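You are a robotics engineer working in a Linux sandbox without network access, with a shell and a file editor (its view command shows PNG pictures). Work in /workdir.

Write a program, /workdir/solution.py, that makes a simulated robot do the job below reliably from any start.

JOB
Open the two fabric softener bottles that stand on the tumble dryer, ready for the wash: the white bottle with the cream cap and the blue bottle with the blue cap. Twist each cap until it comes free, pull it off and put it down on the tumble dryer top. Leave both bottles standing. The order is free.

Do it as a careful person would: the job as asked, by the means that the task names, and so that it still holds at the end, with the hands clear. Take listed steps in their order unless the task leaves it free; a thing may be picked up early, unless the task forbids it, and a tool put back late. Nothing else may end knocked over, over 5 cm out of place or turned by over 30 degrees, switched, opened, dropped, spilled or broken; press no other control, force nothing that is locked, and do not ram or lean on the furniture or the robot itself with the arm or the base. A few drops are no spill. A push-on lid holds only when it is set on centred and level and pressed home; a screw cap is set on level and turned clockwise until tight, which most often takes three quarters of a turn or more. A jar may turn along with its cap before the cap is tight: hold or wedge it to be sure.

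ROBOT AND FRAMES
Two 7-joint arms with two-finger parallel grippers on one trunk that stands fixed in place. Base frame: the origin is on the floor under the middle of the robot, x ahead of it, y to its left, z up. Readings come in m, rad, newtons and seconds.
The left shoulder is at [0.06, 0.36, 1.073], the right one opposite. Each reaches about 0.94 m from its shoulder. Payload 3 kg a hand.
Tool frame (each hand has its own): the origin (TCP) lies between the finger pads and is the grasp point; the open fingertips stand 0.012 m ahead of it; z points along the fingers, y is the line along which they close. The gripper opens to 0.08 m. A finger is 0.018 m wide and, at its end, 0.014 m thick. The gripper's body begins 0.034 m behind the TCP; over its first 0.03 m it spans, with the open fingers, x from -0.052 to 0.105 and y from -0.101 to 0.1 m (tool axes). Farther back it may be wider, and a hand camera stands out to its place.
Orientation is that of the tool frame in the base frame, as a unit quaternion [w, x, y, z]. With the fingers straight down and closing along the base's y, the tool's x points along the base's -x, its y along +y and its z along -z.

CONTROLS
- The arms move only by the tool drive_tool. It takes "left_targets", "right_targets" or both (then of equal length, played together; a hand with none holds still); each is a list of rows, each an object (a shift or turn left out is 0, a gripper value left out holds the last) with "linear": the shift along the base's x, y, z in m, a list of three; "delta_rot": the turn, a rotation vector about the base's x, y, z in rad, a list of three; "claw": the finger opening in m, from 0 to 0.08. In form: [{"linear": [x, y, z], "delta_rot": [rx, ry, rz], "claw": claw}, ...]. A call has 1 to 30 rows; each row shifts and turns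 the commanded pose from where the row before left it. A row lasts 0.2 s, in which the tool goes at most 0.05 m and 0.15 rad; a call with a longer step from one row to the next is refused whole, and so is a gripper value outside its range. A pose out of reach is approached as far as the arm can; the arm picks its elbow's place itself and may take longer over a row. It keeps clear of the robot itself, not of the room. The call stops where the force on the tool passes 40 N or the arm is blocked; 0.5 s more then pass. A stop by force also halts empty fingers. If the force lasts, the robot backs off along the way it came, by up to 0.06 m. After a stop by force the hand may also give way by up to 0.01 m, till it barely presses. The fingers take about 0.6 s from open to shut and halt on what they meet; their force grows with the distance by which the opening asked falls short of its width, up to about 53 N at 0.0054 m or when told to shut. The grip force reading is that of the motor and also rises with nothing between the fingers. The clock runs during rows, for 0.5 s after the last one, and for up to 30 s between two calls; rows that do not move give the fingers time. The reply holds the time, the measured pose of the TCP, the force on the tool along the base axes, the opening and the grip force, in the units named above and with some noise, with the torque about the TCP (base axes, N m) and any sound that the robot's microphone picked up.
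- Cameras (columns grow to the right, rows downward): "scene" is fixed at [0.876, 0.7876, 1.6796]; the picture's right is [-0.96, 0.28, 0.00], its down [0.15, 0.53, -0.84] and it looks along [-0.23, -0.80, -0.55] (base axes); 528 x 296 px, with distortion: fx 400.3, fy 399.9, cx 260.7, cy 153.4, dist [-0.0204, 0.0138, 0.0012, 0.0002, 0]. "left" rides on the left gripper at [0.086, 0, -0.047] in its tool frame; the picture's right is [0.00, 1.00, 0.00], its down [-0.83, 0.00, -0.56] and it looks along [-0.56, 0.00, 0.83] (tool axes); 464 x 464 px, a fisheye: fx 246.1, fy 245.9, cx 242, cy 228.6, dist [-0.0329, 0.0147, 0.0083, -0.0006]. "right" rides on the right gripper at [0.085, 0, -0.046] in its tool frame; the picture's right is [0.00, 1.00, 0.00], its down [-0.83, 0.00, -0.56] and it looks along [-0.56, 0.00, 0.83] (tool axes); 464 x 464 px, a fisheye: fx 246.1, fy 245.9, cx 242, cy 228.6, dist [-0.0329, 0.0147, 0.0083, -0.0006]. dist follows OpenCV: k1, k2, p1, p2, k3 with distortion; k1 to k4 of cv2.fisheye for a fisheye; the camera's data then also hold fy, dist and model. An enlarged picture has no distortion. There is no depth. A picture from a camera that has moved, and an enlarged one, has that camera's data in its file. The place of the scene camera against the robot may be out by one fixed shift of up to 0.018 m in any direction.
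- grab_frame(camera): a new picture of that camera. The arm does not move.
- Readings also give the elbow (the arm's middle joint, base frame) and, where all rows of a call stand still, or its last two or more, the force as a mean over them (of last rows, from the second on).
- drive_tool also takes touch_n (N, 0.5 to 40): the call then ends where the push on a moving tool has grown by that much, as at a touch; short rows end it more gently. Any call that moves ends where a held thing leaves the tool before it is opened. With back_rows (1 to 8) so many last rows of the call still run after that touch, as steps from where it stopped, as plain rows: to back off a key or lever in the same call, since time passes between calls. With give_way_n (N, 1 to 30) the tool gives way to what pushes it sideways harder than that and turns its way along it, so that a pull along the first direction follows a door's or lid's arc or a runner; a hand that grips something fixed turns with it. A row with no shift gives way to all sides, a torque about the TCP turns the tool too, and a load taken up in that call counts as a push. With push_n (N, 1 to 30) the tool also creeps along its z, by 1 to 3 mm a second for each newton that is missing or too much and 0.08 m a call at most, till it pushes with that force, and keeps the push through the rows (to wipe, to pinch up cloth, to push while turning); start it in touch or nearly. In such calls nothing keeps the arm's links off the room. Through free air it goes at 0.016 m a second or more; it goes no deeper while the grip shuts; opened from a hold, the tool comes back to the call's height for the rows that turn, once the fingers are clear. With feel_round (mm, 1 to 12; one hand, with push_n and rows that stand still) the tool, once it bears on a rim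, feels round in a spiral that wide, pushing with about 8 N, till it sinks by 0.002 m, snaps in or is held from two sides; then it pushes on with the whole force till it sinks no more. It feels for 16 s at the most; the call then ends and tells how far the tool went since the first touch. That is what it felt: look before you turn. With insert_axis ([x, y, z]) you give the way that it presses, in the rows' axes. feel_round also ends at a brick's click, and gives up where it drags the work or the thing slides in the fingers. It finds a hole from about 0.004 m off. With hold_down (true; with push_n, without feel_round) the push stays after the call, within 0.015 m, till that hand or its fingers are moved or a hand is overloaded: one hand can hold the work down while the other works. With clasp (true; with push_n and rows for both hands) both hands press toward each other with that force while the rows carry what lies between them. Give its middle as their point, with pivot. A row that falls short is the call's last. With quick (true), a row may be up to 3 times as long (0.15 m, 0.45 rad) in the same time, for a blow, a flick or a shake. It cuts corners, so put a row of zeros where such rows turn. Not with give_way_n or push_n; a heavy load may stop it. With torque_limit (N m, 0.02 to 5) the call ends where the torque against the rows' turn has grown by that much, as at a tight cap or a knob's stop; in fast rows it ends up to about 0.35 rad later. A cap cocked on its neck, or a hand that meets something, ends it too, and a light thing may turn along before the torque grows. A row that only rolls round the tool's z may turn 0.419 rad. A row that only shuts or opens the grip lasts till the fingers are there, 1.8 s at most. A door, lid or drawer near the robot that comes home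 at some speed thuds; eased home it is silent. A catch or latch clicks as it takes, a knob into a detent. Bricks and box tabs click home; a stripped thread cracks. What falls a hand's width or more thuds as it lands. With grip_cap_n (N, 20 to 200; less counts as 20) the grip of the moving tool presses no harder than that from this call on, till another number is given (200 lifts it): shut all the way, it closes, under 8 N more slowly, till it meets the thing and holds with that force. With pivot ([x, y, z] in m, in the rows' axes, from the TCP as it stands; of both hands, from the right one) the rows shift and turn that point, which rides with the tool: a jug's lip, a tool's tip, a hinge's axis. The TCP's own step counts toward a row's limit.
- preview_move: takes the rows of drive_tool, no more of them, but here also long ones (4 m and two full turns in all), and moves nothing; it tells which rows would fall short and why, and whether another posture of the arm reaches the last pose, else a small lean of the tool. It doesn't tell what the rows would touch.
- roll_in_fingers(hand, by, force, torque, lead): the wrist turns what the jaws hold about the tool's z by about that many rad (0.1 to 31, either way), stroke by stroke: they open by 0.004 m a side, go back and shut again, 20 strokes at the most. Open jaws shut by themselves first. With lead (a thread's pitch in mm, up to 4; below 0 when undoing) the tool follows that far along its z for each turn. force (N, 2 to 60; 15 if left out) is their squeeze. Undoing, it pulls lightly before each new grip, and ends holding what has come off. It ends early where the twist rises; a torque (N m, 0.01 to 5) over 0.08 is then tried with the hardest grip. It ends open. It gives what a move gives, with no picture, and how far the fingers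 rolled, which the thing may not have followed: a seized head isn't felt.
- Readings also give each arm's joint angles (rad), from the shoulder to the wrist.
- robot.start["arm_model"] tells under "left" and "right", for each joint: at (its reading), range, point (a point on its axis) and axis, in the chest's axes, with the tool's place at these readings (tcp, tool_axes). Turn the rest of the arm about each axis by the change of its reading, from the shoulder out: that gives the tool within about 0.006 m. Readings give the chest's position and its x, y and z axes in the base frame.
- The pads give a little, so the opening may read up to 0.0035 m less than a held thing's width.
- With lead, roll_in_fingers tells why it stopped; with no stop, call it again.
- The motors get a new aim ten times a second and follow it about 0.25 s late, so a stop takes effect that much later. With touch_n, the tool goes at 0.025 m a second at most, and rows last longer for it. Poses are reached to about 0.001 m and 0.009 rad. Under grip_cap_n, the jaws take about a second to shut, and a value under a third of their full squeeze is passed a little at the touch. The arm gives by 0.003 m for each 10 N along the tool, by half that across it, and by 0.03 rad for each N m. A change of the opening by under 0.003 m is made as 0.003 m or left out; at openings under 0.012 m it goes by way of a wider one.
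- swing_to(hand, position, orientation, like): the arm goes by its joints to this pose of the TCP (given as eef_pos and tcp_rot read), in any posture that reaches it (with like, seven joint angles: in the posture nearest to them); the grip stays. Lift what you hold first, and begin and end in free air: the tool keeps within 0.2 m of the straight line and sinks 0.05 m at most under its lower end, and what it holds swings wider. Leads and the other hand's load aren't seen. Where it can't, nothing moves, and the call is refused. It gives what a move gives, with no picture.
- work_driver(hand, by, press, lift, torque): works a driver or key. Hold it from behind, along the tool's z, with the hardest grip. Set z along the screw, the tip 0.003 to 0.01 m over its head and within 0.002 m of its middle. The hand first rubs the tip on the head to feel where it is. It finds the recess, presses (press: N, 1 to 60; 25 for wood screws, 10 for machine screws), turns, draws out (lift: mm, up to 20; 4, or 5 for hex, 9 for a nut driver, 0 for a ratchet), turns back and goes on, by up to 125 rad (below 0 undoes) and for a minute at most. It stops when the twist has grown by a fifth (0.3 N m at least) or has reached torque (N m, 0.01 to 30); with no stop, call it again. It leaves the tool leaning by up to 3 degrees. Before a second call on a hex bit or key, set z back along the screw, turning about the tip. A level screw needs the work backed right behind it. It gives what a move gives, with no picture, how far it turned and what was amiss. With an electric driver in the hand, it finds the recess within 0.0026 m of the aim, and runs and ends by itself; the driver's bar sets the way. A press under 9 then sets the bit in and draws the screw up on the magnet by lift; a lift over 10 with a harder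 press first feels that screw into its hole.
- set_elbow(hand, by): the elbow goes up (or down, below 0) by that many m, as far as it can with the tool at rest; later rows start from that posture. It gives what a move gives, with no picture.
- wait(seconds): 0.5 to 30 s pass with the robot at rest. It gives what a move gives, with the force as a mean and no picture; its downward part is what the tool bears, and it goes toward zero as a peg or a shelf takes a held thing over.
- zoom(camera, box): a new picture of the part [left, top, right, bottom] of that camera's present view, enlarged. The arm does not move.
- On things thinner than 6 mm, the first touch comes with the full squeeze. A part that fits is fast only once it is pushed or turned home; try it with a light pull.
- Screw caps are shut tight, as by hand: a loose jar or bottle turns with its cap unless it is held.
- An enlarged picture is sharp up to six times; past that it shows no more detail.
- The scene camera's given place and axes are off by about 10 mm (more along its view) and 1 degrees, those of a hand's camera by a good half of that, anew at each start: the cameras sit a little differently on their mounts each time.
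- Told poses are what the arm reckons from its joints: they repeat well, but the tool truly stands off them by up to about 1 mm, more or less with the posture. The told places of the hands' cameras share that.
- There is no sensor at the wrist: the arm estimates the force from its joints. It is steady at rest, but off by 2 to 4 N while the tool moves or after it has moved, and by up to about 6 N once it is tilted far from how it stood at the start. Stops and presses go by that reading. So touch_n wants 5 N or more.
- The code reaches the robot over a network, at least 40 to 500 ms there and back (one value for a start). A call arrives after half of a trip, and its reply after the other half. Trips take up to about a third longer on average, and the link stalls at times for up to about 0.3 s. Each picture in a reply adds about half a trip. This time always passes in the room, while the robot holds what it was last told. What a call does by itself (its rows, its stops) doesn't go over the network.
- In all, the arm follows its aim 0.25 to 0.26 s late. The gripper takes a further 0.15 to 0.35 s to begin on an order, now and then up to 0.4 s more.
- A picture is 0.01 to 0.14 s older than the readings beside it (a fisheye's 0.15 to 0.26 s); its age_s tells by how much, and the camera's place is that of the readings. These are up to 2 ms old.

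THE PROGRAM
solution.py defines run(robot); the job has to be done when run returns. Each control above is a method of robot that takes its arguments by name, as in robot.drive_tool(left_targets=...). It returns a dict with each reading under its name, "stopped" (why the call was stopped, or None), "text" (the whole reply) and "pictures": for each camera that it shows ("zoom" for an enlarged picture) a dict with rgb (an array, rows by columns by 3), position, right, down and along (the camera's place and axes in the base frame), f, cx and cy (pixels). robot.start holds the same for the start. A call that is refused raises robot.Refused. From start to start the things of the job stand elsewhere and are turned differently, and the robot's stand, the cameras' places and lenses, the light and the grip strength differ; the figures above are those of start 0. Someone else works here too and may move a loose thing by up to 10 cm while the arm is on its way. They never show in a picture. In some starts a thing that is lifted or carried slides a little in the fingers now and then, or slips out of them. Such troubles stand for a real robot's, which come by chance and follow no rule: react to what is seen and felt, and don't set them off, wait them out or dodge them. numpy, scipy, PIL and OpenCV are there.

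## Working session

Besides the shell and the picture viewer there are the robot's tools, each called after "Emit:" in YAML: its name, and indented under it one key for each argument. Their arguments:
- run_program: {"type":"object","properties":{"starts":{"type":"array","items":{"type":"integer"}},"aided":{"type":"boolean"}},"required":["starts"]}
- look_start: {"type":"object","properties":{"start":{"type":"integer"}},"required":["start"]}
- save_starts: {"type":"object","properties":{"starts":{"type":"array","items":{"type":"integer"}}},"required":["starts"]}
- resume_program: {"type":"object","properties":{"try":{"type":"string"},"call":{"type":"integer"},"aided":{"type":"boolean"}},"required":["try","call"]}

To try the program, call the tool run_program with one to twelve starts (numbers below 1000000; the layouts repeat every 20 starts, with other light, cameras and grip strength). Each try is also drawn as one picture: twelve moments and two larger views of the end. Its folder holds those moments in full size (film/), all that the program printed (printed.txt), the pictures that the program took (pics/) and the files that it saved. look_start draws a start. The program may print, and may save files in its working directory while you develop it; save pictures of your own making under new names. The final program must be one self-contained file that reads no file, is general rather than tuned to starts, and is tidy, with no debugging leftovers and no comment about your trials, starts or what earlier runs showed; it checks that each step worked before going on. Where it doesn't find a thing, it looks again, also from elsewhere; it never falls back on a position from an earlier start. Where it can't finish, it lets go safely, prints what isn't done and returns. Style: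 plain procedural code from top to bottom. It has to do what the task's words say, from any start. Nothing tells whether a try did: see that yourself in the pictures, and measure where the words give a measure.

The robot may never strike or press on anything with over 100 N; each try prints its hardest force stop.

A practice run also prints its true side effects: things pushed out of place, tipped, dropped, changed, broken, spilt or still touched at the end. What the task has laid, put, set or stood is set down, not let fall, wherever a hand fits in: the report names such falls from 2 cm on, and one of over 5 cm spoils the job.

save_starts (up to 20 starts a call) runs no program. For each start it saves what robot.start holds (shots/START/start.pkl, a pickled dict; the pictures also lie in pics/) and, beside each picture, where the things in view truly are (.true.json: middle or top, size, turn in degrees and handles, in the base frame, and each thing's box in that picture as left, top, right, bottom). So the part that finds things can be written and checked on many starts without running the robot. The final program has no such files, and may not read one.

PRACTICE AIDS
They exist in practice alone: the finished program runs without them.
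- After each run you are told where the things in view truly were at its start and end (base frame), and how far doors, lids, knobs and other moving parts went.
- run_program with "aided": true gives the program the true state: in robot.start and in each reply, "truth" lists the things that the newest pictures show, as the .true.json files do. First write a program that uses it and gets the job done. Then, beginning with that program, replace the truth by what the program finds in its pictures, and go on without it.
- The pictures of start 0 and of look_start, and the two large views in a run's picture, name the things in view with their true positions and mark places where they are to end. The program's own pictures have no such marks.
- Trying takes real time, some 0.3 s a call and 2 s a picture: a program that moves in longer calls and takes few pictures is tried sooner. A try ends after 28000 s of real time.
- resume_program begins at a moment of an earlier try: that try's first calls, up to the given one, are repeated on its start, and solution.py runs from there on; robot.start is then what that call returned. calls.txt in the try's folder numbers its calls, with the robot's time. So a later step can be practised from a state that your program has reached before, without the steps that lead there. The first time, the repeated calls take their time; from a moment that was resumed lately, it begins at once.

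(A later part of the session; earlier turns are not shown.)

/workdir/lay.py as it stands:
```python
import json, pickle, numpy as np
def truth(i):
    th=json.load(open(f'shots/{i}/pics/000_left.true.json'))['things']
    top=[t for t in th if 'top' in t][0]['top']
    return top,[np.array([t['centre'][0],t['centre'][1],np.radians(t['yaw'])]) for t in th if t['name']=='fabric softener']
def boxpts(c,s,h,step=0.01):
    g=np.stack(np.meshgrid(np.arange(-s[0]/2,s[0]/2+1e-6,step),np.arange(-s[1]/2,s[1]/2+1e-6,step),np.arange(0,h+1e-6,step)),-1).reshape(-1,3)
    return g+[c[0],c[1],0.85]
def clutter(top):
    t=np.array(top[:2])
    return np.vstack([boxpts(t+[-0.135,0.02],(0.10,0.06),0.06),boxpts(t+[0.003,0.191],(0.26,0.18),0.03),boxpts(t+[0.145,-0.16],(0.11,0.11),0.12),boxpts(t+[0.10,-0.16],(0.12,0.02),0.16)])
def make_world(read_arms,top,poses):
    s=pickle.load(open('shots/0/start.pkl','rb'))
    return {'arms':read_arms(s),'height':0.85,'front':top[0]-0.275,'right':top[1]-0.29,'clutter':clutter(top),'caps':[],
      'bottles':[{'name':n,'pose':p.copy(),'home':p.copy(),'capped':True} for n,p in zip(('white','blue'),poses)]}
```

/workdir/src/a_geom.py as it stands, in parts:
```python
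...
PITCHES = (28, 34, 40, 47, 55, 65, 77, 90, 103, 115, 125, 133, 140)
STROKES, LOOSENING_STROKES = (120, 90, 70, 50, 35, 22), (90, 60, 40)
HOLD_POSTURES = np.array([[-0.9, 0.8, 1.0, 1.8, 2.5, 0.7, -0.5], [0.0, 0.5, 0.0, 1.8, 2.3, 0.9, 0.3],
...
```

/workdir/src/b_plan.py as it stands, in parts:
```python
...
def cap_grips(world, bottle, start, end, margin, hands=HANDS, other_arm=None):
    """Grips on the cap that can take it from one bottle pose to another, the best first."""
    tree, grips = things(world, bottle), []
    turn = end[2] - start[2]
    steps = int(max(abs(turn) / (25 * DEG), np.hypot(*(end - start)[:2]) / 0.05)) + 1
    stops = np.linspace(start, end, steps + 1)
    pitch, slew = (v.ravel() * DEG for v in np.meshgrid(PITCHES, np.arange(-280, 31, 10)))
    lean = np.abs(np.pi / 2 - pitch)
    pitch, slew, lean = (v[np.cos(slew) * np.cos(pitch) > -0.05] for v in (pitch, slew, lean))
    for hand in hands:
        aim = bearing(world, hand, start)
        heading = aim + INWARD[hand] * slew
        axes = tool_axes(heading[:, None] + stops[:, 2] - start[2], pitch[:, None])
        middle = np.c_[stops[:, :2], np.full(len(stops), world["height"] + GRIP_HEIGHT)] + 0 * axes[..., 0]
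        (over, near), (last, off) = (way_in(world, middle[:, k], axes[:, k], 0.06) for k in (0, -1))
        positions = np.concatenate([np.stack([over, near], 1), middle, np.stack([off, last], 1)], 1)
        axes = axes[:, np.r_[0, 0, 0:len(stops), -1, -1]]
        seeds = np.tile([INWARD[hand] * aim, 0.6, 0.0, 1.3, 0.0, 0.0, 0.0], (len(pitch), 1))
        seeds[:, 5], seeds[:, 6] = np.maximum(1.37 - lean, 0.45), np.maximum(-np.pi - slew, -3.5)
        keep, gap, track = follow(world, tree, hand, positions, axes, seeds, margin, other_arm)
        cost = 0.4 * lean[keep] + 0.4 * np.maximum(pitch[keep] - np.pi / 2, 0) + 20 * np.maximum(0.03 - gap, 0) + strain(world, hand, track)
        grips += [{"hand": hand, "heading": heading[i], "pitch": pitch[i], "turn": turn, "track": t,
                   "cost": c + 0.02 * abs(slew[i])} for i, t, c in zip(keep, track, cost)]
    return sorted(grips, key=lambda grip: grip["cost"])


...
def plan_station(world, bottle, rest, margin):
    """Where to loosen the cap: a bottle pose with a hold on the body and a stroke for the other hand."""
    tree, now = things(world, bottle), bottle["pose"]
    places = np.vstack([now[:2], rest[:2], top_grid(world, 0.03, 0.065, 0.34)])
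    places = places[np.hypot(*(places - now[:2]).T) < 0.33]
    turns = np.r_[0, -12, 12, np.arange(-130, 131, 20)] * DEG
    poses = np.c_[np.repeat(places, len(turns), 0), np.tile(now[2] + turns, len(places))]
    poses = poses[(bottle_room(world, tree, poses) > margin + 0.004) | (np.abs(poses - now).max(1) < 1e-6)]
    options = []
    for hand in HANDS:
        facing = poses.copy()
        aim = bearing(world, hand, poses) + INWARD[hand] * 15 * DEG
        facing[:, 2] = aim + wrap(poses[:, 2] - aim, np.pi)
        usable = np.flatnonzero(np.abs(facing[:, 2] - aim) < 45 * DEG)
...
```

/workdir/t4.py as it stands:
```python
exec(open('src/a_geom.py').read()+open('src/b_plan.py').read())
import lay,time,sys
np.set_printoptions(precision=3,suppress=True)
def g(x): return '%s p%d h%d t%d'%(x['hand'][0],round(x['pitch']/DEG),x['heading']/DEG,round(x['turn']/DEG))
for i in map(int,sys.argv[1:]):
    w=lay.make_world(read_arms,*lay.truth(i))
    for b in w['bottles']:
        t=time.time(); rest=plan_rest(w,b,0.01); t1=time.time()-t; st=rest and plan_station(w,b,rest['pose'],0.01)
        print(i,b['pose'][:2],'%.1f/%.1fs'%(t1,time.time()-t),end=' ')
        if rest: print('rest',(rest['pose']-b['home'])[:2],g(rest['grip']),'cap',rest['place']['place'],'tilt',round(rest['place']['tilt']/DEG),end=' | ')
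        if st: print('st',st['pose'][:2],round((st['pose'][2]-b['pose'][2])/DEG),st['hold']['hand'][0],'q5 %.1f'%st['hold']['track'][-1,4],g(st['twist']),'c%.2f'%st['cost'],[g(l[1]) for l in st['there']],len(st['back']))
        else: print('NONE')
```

```bash
cd /workdir && for r in 003_start0 004_start0 005_start0; do echo == $r; cut -c1-220 runs/$r/calls.txt | head -60; done
```

```text
== 003_start0
1 1.9 s drive_tool
2 4.4 s drive_tool
3 4.5 s grab_frame
4 4.6 s zoom
5 4.7 s zoom
6 4.7 s zoom
7 7.5 s drive_tool
8 9.6 s drive_tool
9 11.7 s drive_tool
10 13.4 s drive_tool
11 13.4 s grab_frame
12 13.5 s zoom
13 13.6 s zoom
14 13.7 s zoom
15 15.5 s drive_tool
16 17.5 s drive_tool
17 19.7 s drive_tool
18 19.7 s grab_frame
19 21.2 s drive_tool
20 21.3 s grab_frame
21 22.5 s drive_tool
22 22.5 s grab_frame
23 24.4 s drive_tool
24 24.5 s grab_frame
25 26.1 s wait
26 27.1 s drive_tool
27 28.6 s wait
28 28.7 s grab_frame
29 30.3 s drive_tool
30 30.3 s grab_frame
31 31.5 s drive_tool
32 33.1 s wait
33 34.9 s drive_tool
34 35.0 s grab_frame
35 36.2 s drive_tool
36 37.5 s drive_tool
37 37.6 s grab_frame
== 004_start0
1 4.5 s swing_to
2 5.6 s drive_tool
3 5.7 s grab_frame
4 10.4 s drive_tool
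5 10.5 s grab_frame
6 12.3 s drive_tool
7 12.3 s grab_frame
8 15.5 s drive_tool
9 17.4 s drive_tool
10 19.3 s drive_tool
11 19.3 s grab_frame
12 20.5 s drive_tool
13 20.6 s grab_frame
14 21.8 s drive_tool
15 21.8 s grab_frame
16 23.0 s drive_tool
17 23.1 s grab_frame
18 24.3 s drive_tool
19 24.3 s grab_frame
20 25.5 s drive_tool
21 25.6 s grab_frame
22 26.8 s drive_tool
23 26.8 s grab_frame
24 28.2 s drive_tool
25 28.3 s grab_frame
26 30.1 s drive_tool
27 30.1 s grab_frame
28 32.3 s drive_tool
29 32.4 s grab_frame
30 35.2 s drive_tool
31 35.2 s grab_frame
32 38.0 s drive_tool
33 38.1 s grab_frame
== 005_start0
1 4.5 s swing_to
2 5.6 s drive_tool
3 5.7 s grab_frame
4 10.4 s drive_tool
5 10.5 s grab_frame
6 12.3 s drive_tool
7 12.3 s grab_frame
8 15.5 s drive_tool
9 17.4 s drive_tool
10 19.3 s drive_tool
11 19.3 s grab_frame
12 20.5 s drive_tool
13 20.6 s grab_frame
14 21.8 s drive_tool
15 21.8 s grab_frame
16 23.0 s drive_tool
17 23.1 s grab_frame
18 24.3 s drive_tool
19 24.3 s grab_frame
20 25.5 s drive_tool
21 25.6 s grab_frame
22 26.8 s drive_tool
23 26.8 s grab_frame
24 28.2 s drive_tool
25 28.3 s grab_frame
26 30.1 s drive_tool
27 30.1 s grab_frame
28 32.3 s drive_tool
29 32.4 s grab_frame
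30 35.2 s drive_tool
31 35.2 s grab_frame
32 38.0 s drive_tool
33 39.1 s wait
34 40.2 s drive_tool
35 41.6 s drive_tool
36 44.6 s drive_tool
37 46.3 s drive_tool
38 49.2 s drive_tool
39 49.3 s grab_frame
40 50.4 s wait
41 51.1 s drive_tool
42 51.2 s grab_frame
43 52.0 s drive_tool
44 54.0 s drive_tool
45 56.9 s drive_tool
46 58.6 s drive_tool
47 61.6 s drive_tool
48 61.6 s grab_frame
49 62.7 s wait
50 63.5 s drive_tool
51 63.5 s grab_frame
52 64.3 s drive_tool
53 64.4 s grab_frame
54 65.2 s drive_tool
55 65.3 s grab_frame
56 66.1 s drive_tool
57 66.1 s grab_frame
58 66.9 s drive_tool
59 67.0 s grab_frame
60 67.8 s drive_tool
```

```bash
cd /workdir && cut -c1-260 runs/003_start0/printed.txt | tail -45; echo; cut -c1-260 runs/004_start0/printed.txt | tail -70
```

```text
move t 1.9 stop None p [0.5184, 0.1045, 1.2502] F [-0.2, -0.7, 1.9] T [0.2, -0.12, 0.17] w 0.08 0.2 q [0.433, -0.393, 0.037, 2.196, 0.204, 0.841, -0.38] {}
move t 4.4 stop None p [0.5181, 0.104, 1.055] F [0.0, -3.7, 2.6] T [0.38, -0.06, 0.51] w 0.08 0.0 q [1.967, -0.663, -1.251, 2.655, 0.822, -0.508, -1.271] {}
move t 7.5 stop None p [0.5182, 0.1058, 1.2505] F [-0.3, -2.1, 0.2] T [0.2, 0.0, 0.23] w 0.08 0.1 q [0.358, -0.4, 0.099, 2.199, 0.243, 0.843, -0.412] {}
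move t 9.6 stop None p [0.4525, 0.1758, 1.2969] F [-1.3, -0.8, 1.0] T [0.08, -0.24, -0.1] w 0.08 0.0 q [0.161, -0.363, 0.213, 1.861, 0.079, 1.641, 0.374] {}
move t 11.7 stop None p [0.5306, -0.239, 1.2501] F [1.0, -0.2, -0.3] T [0.1, 0.0, 0.04] w 0.08 0.0 q [0.34, -0.483, -0.148, 2.244, 0.278, 0.96, -0.737] {}
move t 13.4 stop None p [0.5292, -0.2385, 1.0558] F [3.4, -0.4, 0.4] T [0.13, 0.12, 0.21] w 0.08 0.1 q [1.199, -0.553, -0.888, 2.637, 1.443, 0.094, -2.032] {}
move t 15.5 stop None p [0.5309, -0.2385, 1.2492] F [1.8, 1.3, 0.3] T [-0.1, 0.13, -0.06] w 0.08 0.0 q [0.342, -0.478, -0.15, 2.241, 0.281, 0.965, -0.733] {}
move t 17.5 stop None p [0.432, -0.2202, 1.3363] F [0.2, 0.5, 0.5] T [-0.02, -0.03, -0.09] w 0.08 0.1 q [0.134, -0.429, 0.162, 1.817, 0.061, 1.747, 0.293] {}
move t 19.7 stop None p [0.6648, -0.1141, 1.3115] F [0.3, -0.3, 0.3] T [-0.04, -0.19, -0.07] w 0.08 0.1 q [0.307, 0.654, 0.232, 0.463, -0.155, 2.032, 0.421] {}
move t 21.2 stop None p [0.6951, -0.0608, 1.1996] F [1.4, 0.3, 0.2] T [0.09, 0.15, -0.07] w 0.08 0.1 q [0.298, 0.569, 0.243, 0.939, -0.129, 1.649, 0.492] {}
move t 22.5 stop None p [0.6957, -0.0612, 1.1004] F [0.9, 0.2, 0.0] T [-0.05, 0.07, -0.1] w 0.08 0.2 q [0.264, 0.503, 0.237, 1.3, -0.115, 1.353, 0.497] {}
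grip t 24.4 stop None p [0.6959, -0.0608, 1.0999] F [1.8, 1.5, -0.5] T [-0.13, 0.14, -0.07] w 0.0496 53.2 q [0.265, 0.504, 0.237, 1.299, -0.117, 1.354, 0.497] {}
    fabric softener [0.696, -0.061, 0.982] -43.0 0
    fabric softener [0.876, 0.043, 0.981] -132.0 0
    lid [0.696, -0.061, 1.099] -43.0 0
    lid [0.876, 0.043, 1.098] -132.0 0
wait t 26.1 stop None p [0.6959, -0.0608, 1.0999] F [1.8, 1.6, -0.4] T [-0.13, 0.14, -0.07] w 0.0496 52.8 q [0.265, 0.504, 0.237, 1.299, -0.117, 1.354, 0.497] {}
move t 27.1 stop None p [0.6962, -0.0614, 1.1101] F [-0.8, 0.1, -9.7] T [-0.05, -0.16, -0.17] w 0.0496 53.2 q [0.267, 0.504, 0.237, 1.274, -0.115, 1.379, 0.496] {}
wait t 28.6 stop None p [0.6963, -0.0614, 1.1101] F [-0.7, 0.0, -9.7] T [-0.04, -0.16, -0.17] w 0.0496 52.7 q [0.267, 0.504, 0.237, 1.274, -0.115, 1.379, 0.496] {}
    fabric softener [0.696, -0.062, 0.992] -44.0 0
    fabric softener [0.876, 0.043, 0.981] -132.0 0
    lid [0.696, -0.062, 1.109] -44.0 0
    lid [0.876, 0.043, 1.098] -132.0 0
move t 30.3 stop None p [0.6602, -0.1289, 1.1135] F [0.6, 2.4, 5.8] T [-0.23, 0.06, 0.08] w 0.0483 45.3 q [0.173, 0.269, 0.222, 1.614, -0.063, 1.255, 0.412] {}
    fabric softener [0.668, -0.128, 0.982] -49.0 1
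    fabric softener [0.876, 0.043, 0.981] -132.0 0
    lid [0.667, -0.129, 1.099] -49.0 1
    lid [0.876, 0.043, 1.098] -132.0 0
move t 31.5 stop None p [0.6603, -0.1283, 1.1136] F [0.2, 3.3, 26.6] T [-0.32, 0.23, -0.03] w 0.048 52.4 q [0.175, 0.271, 0.222, 1.613, -0.065, 1.253, 0.412] {}
wait t 33.1 stop None p [0.6602, -0.1284, 1.1135] F [-0.8, 4.0, 23.8] T [-0.07, -0.15, -0.03] w 0.048 52.2 q [0.175, 0.271, 0.222, 1.614, -0.066, 1.251, 0.414] {}
move t 34.9 stop stopped in row 7 (right hand): the force on the tool passed its limit at 43 N (the readings are from after the stop); the commanded pose is now the measured one p [0.6629, -0.1303, 1.113] F [-0.1, 1.2, 2.5] T [-0.28, -0.18, 0.06] w 0.048 52.7 
    fabric softener [0.669, -0.126, 0.981] -12.0 0
    fabric softener [0.876, 0.043, 0.981] -132.0 0
    lid [0.669, -0.126, 1.098] -12.0 0
    lid [0.876, 0.043, 1.098] -132.0 0
grip t 36.2 stop None p [0.6625, -0.13, 1.1117] F [-0.2, 0.7, 0.6] T [-0.17, -0.14, 0.07] w 0.08 0.0 q [0.117, 0.274, 0.283, 1.618, -0.082, 1.243, -0.229] {'stops so far': '1, the hardest at 43 N'}
move t 37.5 stop None p [0.6596, -0.13, 1.2508] F [0.2, 0.1, -1.1] T [-0.18, -0.08, -0.03] w 0.08 0.2 q [0.131, 0.326, 0.309, 1.185, -0.096, 1.641, -0.456] {'stops so far': '1, the hardest at 43 N'}
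    fabric softener [0.668, -0.126, 0.981] -16.0 0
    fabric softener [0.876, 0.043, 0.981] -132.0 0
    lid [0.668, -0.126, 1.099] -15.0 0
    lid [0.876, 0.043, 1.098] -132.0 0

    fabric softener [0.696, -0.061, 0.982] -43.0 0
    fabric softener [0.876, 0.043, 0.981] -132.0 0
    lid [0.696, -0.06, 1.099] -43.0 0
    lid [0.876, 0.043, 1.098] -132.0 0
turn -57 t 20.5 stop None p [0.6967, -0.0597, 1.0966] F [0.3, 0.3, 0.8] T [0.07, -0.08, -0.83] w 0.0496 53.3 q [0.243, 0.51, 0.271, 1.306, -0.134, 1.344, 1.532] {}
      left [-1.8, -6.8, 1.5] [0.15, -0.17, 1.59]
    fabric softener [0.697, -0.06, 0.982] -42.0 0
    fabric softener [0.876, 0.043, 0.981] -132.0 0
    lid [0.697, -0.06, 1.099] -42.0 0
    lid [0.876, 0.043, 1.098] -132.0 0
turn -54 t 21.8 stop None p [0.6969, -0.0594, 1.0966] F [2.1, 1.0, 0.1] T [0.05, 0.07, -0.98] w 0.0496 52.6 q [0.237, 0.511, 0.278, 1.304, -0.14, 1.344, 1.484] {}
      left [-2.0, -7.4, 1.5] [0.15, -0.18, 1.8]
    fabric softener [0.697, -0.06, 0.981] -42.0 0
    fabric softener [0.876, 0.043, 0.981] -132.0 0
    lid [0.697, -0.06, 1.099] -39.0 0
    lid [0.876, 0.043, 1.098] -132.0 0
turn -51 t 23.0 stop None p [0.697, -0.0594, 1.0966] F [1.3, 1.0, -0.5] T [0.01, 0.0, -1.01] w 0.0496 52.8 q [0.234, 0.513, 0.284, 1.302, -0.143, 1.346, 1.435] {}
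      left [-1.8, -7.3, 1.5] [0.16, -0.17, 1.8]
    fabric softener [0.697, -0.06, 0.981] -42.0 0
    fabric softener [0.876, 0.043, 0.981] -132.0 0
    lid [0.697, -0.06, 1.099] -36.0 0
    lid [0.876, 0.043, 1.098] -132.0 0
turn -48 t 24.3 stop None p [0.6966, -0.0596, 1.0968] F [1.2, 1.3, -1.2] T [0.03, -0.15, -0.77] w 0.0496 53.2 q [0.229, 0.513, 0.29, 1.302, -0.148, 1.346, 1.381] {}
      left [-1.3, -6.9, 1.5] [0.14, -0.15, 1.76]
    fabric softener [0.697, -0.06, 0.981] -42.0 0
    fabric softener [0.876, 0.043, 0.981] -132.0 0
    lid [0.697, -0.06, 1.099] -33.0 0
    lid [0.876, 0.043, 1.098] -132.0 0
turn -45 t 25.5 stop None p [0.6966, -0.0595, 1.0968] F [1.7, 1.7, -0.6] T [-0.07, -0.07, -0.57] w 0.0496 53.2 q [0.223, 0.515, 0.298, 1.3, -0.152, 1.347, 1.326] {}
      left [-0.8, -6.0, 1.4] [0.16, -0.17, 1.65]
    fabric softener [0.697, -0.06, 0.981] -42.0 0
    fabric softener [0.876, 0.043, 0.981] -132.0 0
    lid [0.697, -0.06, 1.099] -30.0 0
    lid [0.876, 0.043, 1.098] -132.0 0
turn -40 t 26.8 stop None p [0.6966, -0.0595, 1.0969] F [-0.1, 1.4, 0.0] T [-0.06, -0.14, -0.41] w 0.0496 53.3 q [0.215, 0.517, 0.311, 1.3, -0.157, 1.347, 1.232] {}
      left [0.1, -5.0, 1.6] [0.18, -0.18, 1.44]
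    fabric softener [0.697, -0.06, 0.981] -42.0 0
    fabric softener [0.876, 0.043, 0.981] -132.0 0
    lid [0.697, -0.06, 1.099] -25.0 0
    lid [0.876, 0.043, 1.098] -132.0 0
turn -30 t 28.2 stop None p [0.6963, -0.0596, 1.097] F [-1.9, -1.1, -0.4] T [0.15, -0.29, 0.0] w 0.0496 52.9 q [0.197, 0.518, 0.333, 1.302, -0.169, 1.349, 1.056] {}
      left [1.3, -3.3, 0.1] [0.05, -0.31, 1.01]
    fabric softener [0.697, -0.06, 0.982] -43.0 0
    fabric softener [0.876, 0.043, 0.981] -132.0 0
    lid [0.697, -0.06, 1.099] -14.0 0
    lid [0.876, 0.043, 1.098] -132.0 0
turn -10 t 30.1 stop None p [0.6961, -0.0598, 1.0972] F [-0.6, -0.1, 0.4] T [-0.07, -0.12, -0.08] w 0.0496 53.0 q [0.166, 0.522, 0.379, 1.304, -0.192, 1.349, 0.717] {}
      left [0.8, -3.8, 0.2] [0.05, -0.3, 1.01]
    fabric softener [0.697, -0.06, 0.981] -43.0 0
    fabric softener [0.876, 0.043, 0.981] -132.0 0
    lid [0.697, -0.06, 1.099] 6.0 0
    lid [0.876, 0.043, 1.098] -132.0 0
turn 20 t 32.3 stop None p [0.6965, -0.0597, 1.0975] F [0.2, 1.2, 2.5] T [-0.13, -0.2, -0.18] w 0.0496 52.8 q [0.115, 0.532, 0.449, 1.304, -0.227, 1.353, 0.206] {}
      left [0.7, -4.1, 0.2] [0.05, -0.29, 0.99]
    fabric softener [0.697, -0.06, 0.981] -43.0 0
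    fabric softener [0.876, 0.043, 0.981] -132.0 0
    lid [0.697, -0.06, 1.099] 36.0 0
    lid [0.876, 0.043, 1.098] -132.0 0
turn 65 t 35.2 stop None p [0.6963, -0.0599, 1.098] F [-0.5, -0.1, 3.5] T [-0.14, -0.14, 0.05] w 0.0496 52.4 q [0.016, 0.562, 0.595, 1.299, -0.307, 1.37, -0.534] {}
      left [0.1, -4.5, 0.2] [0.03, -0.27, 0.9]
    fabric softener [0.696, -0.06, 0.981] -43.0 0
    fabric softener [0.876, 0.043, 0.981] -132.0 0
    lid [0.696, -0.06, 1.1] 81.0 0
    lid [0.876, 0.043, 1.098] -132.0 0
turn 110 t 38.0 stop None p [0.6962, -0.06, 1.0985] F [-0.1, -0.6, 3.9] T [-0.19, -0.08, 0.01] w 0.0496 52.7 q [-0.052, 0.593, 0.7, 1.292, -0.372, 1.388, -1.29] {}
      left [0.2, -5.0, 0.2] [0.15, -0.23, 1.05]
    fabric softener [0.696, -0.06, 0.981] -43.0 0
    fabric softener [0.876, 0.043, 0.981] -132.0 0
    lid [0.696, -0.06, 1.1] 126.0 0
    lid [0.876, 0.043, 1.098] -132.0 0
```

```bash
cd /workdir && sed -i 's/LOOSENING_STROKES = (120, 90, 70, 50, 35, 22), (90, 60, 40)/LOOSENING_STROKES = (120, 90, 70, 50, 35, 22), (90, 55, 30)/; s/^PITCHES = .*/PITCHES = (28, 34, 40, 47, 55, 65, 77, 90)/' src/a_geom.py && sed -i 's/np.arange(-130, 131, 20)/np.arange(-130, 131, 10)/; s/np.arange(-280, 31, 10)/np.arange(-200, 31, 10)/' src/b_plan.py && (OMP_NUM_THREADS=1 python3 t4.py 0 1 2 3 4 5 6 7 8 9 > o1.txt & OMP_NUM_THREADS=1 python3 t4.py 10 11 12 13 14 15 16 17 18 19 > o2.txt; wait); cat o1.txt o2.txt
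```

```text
0 [ 0.696 -0.061] 0.1/2.8s rest [0. 0.] r p90 h-84 t120 cap [ 0.68 -0.19] tilt 0 | st [ 0.696 -0.061] 0 l q5 2.8 r p90 h-84 t90 c0.24 [] 0
0 [0.876 0.043] 1.1/5.7s rest [-0.026  0.01 ] l p47 h-51 t70 cap [0.655 0.21 ] tilt 0 | NONE
1 [ 0.629 -0.043] 0.2/2.5s rest [0. 0.] l p90 h-35 t120 cap [0.655 0.235] tilt 0 | st [ 0.629 -0.043] -10 l q5 2.0 r p90 h-110 t90 c0.33 ['l p90 h-35 t-10'] 0
1 [ 0.784 -0.126] 0.1/3.5s rest [0. 0.] r p55 h-52 t120 cap [ 0.63 -0.19] tilt 0 | st [ 0.645 -0.175] -10 r q5 2.5 l p55 h-12 t30 c1.39 ['r p77 h-12 t-10'] 1
2 [ 0.679 -0.126] 0.1/2.7s rest [0. 0.] r p90 h-89 t120 cap [0.63 0.01] tilt 0 | st [ 0.645 -0.115] 0 r q5 2.0 l p55 h10 t30 c0.45 ['r p90 h20 t0'] 0
2 [ 0.837 -0.091] 0.1/4.4s rest [0. 0.] r p55 h-30 t90 cap [ 0.63  -0.015] tilt 0 | NONE
3 [ 0.685 -0.079] 0.1/2.3s rest [0. 0.] r p90 h-85 t120 cap [ 0.655 -0.19 ] tilt 0 | st [ 0.685 -0.079] -12 l q5 2.6 r p90 h-95 t90 c0.37 ['r p90 h24 t-12'] 0
3 [0.849 0.006] 1.0/5.4s rest [-0.025 -0.012] r p47 h-25 t90 cap [0.655 0.21 ] tilt 0 | NONE
4 [ 0.7   -0.033] 0.1/2.5s rest [0. 0.] r p90 h-82 t120 cap [ 0.655 -0.14 ] tilt 0 | st [ 0.7   -0.033] 0 r q5 -2.4 l p65 h-51 t90 c0.07 [] 0
4 [0.878 0.015] 1.0/4.0s rest [-0.026  0.011] l p47 h-52 t70 cap [0.655 0.285] tilt 0 | NONE
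5 [ 0.847 -0.059] 2.6/4.4s rest [0. 0.] r p47 h-29 t90 cap [ 0.73  -0.115] tilt 0 | st [ 0.825 -0.085] 12 l q5 -2.6 r p55 h-30 t55 c0.95 ['r p55 h10 t12'] 0
5 [0.908 0.072] 2.5/6.4s rest [-0.012  0.025] l p34 h-47 t70 cap [ 0.73 -0.04] tilt 0 | NONE
6 [ 0.879 -0.146] 2.2/4.2s rest [-0.027 -0.007] r p55 h-35 t90 cap [ 0.755 -0.065] tilt 0 | st [ 0.755 -0.125] -20 l q5 -2.4 r p77 h-51 t90 c1.00 ['r p55 h14 t-20'] 1
6 [ 0.909 -0.008] 3.2/5.6s rest [-0.012  0.025] l p28 h-52 t70 cap [ 0.805 -0.04 ] tilt 10 | st [ 0.695 -0.005] 0 r q5 1.6 l p65 h20 t30 c1.13 ['l p28 h-13 t0'] 1
7 [ 0.658 -0.11 ] 0.1/2.3s rest [0. 0.] r p77 h-77 t120 cap [0.63  0.135] tilt 0 | st [ 0.645 -0.085] 12 r q5 2.5 l p55 h-7 t55 c0.39 ['r p90 h22 t12'] 0
7 [0.841 0.031] 1.2/5.6s rest [-0.026  0.011] l p40 h-52 t90 cap [0.655 0.235] tilt 0 | NONE
8 [ 0.661 -0.006] 0.2/2.1s rest [0. 0.] l p90 h-31 t120 cap [0.655 0.285] tilt 0 | st [ 0.661 -0.006] 12 l q5 -2.6 r p90 h-59 t90 c0.34 ['r p90 h30 t12'] 0
8 [0.924 0.102] 1.7/5.4s rest [-0.027  0.008] l p34 h-46 t50 cap [0.655 0.21 ] tilt 0 | NONE
9 [ 0.833 -0.202] 1.0/2.8s rest [0. 0.] r p34 h-58 t90 cap [ 0.755 -0.14 ] tilt 0 | st [ 0.765 -0.175] -30 l q5 -2.4 r p77 h-55 t90 c0.92 ['r p65 h-28 t-30'] 1
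9 [ 0.859 -0.001] 3.7/6.3s rest [-0.026 -0.011] r p40 h-25 t90 cap [ 0.73  -0.065] tilt 0 | st [ 0.675 -0.055] -12 r q5 2.1 l p65 h5 t30 c1.13 ['l p47 h-24 t-12'] 1
10 [ 0.674 -0.146] 0.2/2.5s rest [0. 0.] r p77 h-80 t120 cap [0.68 0.01] tilt 0 | st [ 0.674 -0.146] -10 l q5 1.2 r p90 h-130 t90 c0.34 ['r p90 h19 t-10'] 0
10 [ 0.889 -0.058] 1.0/2.7s rest [-0.026 -0.01 ] r p55 h-19 t70 cap [0.68  0.135] tilt 0 | st [ 0.695 -0.025] 40 l q5 2.5 r p90 h-92 t90 c1.20 ['r p55 h10 t40'] 1
11 [ 0.867 -0.129] 0.7/3.4s rest [-0.027 -0.008] r p55 h-34 t90 cap [0.68  0.135] tilt 0 | NONE
11 [ 0.705 -0.045] 0.1/2.7s rest [0. 0.] r p90 h-83 t120 cap [ 0.705 -0.19 ] tilt 0 | st [ 0.705 -0.045] 0 r q5 2.2 l p55 h7 t30 c0.13 [] 0
12 [ 0.836 -0.125] 0.3/2.3s rest [0. 0.] r p55 h-33 t90 cap [ 0.705 -0.14 ] tilt 0 | st [ 0.836 -0.125] 0 l q5 1.9 r p55 h-33 t30 c0.86 [] 0
12 [0.946 0.06 ] 2.4/8.7s rest [-0.027  0.009] l p28 h-38 t50 cap [ 0.73 -0.09] tilt 10 | NONE
13 [ 0.652 -0.184] 0.1/1.8s rest [0. 0.] r p77 h-83 t120 cap [0.63  0.135] tilt 0 | st [ 0.652 -0.184] 40 l q5 -2.4 r p90 h-63 t90 c0.80 ['r p90 h-13 t40'] 1
13 [ 0.719 -0.038] 0.1/2.1s rest [0. 0.] r p65 h-43 t120 cap [0.63  0.135] tilt 0 | st [ 0.675 -0.025] -20 l q5 -2.5 r p90 h-51 t90 c0.84 ['r p77 h26 t-20'] 1
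14 [ 0.663 -0.225] 0.1/2.1s rest [0. 0.] r p90 h-97 t120 cap [ 0.705 -0.09 ] tilt 0 | st [ 0.663 -0.225] 0 l q5 2.1 r p90 h-107 t90 c0.00 [] 0
14 [ 0.859 -0.041] 1.5/3.9s rest [-0.012 -0.025] r p47 h-29 t90 cap [0.655 0.135] tilt 0 | st [ 0.735 -0.135] 0 l q5 2.4 r p90 h-101 t90 c1.23 ['r p55 h21 t0'] 1
15 [ 0.614 -0.161] 0.1/1.2s rest [0. 0.] r p90 h-110 t120 cap [ 0.63  -0.015] tilt 0 | st [ 0.645 -0.175] -12 l q5 -2.3 r p90 h-62 t90 c0.40 ['r p90 h9 t-12'] 0
15 [ 0.752 -0.098] 0.1/1.9s rest [0. 0.] r p65 h-49 t120 cap [0.63 0.01] tilt 0 | st [ 0.705 -0.085] -50 l q5 2.5 r p90 h-96 t90 c1.00 ['r p77 h30 t-50'] 1
16 [ 0.739 -0.184] 0.1/2.0s rest [0. 0.] r p90 h-95 t120 cap [ 0.63  -0.065] tilt 0 | st [ 0.739 -0.184] 0 l q5 -2.7 r p90 h-65 t90 c0.13 [] 0
16 [ 0.928 -0.013] 1.0/3.0s rest [-0.026  0.011] l p28 h-43 t50 cap [ 0.655 -0.065] tilt 10 | st [ 0.765 -0.075] -60 l q5 -2.7 r p77 h-17 t55 c1.74 ['r p28 h1 t-60'] 1
17 [ 0.863 -0.027] 2.4/5.0s rest [-0.012 -0.025] r p47 h-28 t90 cap [ 0.755 -0.14 ] tilt 0 | st [ 0.735 -0.055] -10 l q5 -2.6 r p65 h-55 t90 c1.00 ['r p47 h22 t-10'] 1
17 [0.84 0.1 ] 1.2/4.7s rest [-0.012  0.025] l p47 h-46 t90 cap [ 0.68 -0.04] tilt 0 | NONE
18 [ 0.705 -0.083] 0.1/3.3s rest [0. 0.] r p90 h-86 t120 cap [ 0.705 -0.215] tilt 0 | st [ 0.705 -0.083] 12 r q5 2.6 l p65 h-14 t30 c0.59 ['r p90 h23 t12'] 0
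18 [0.624 0.14 ] 0.1/1.4s rest [0. 0.] l p65 h-21 t120 cap [ 0.63  -0.165] tilt 0 | st [0.645 0.135] -12 r q5 -2.5 l p90 h-31 t90 c0.37 ['l p90 h-11 t-12'] 0
19 [ 0.82  -0.084] 0.2/2.8s rest [0. 0.] r p55 h-30 t90 cap [ 0.68  -0.115] tilt 0 | st [ 0.735 -0.125] -20 l q5 -2.4 r p77 h-60 t90 c0.97 ['r p65 h19 t-20'] 1
19 [0.607 0.097] 0.2/2.6s rest [0. 0.] l p90 h-25 t120 cap [0.655 0.285] tilt 0 | st [0.645 0.025] 0 l q5 1.9 r p90 h-106 t90 c0.87 ['l p90 h-25 t0'] 1
```

```bash
cd /workdir && python3 -c "
import cv2,numpy as np
a=['runs/006_start0/pics/%s.png'%n for n in ('003_left','004_right','006_left','008_left')]
b=['runs/003_start0/pics/%s.png'%n for n in ('021_right','023_right')]+['runs/004_start0/pics/%s.png'%n for n in ('004_left','006_left')]
c=['runs/006_start10/pics/%s.png'%n for n in ('003_left','004_right','006_left','009_left')]
cv2.imwrite('t.png',np.vstack([np.hstack([cv2.imread(f) for f in r]) for r in (a,b,c)]))
"
```

```text
(no output)
```

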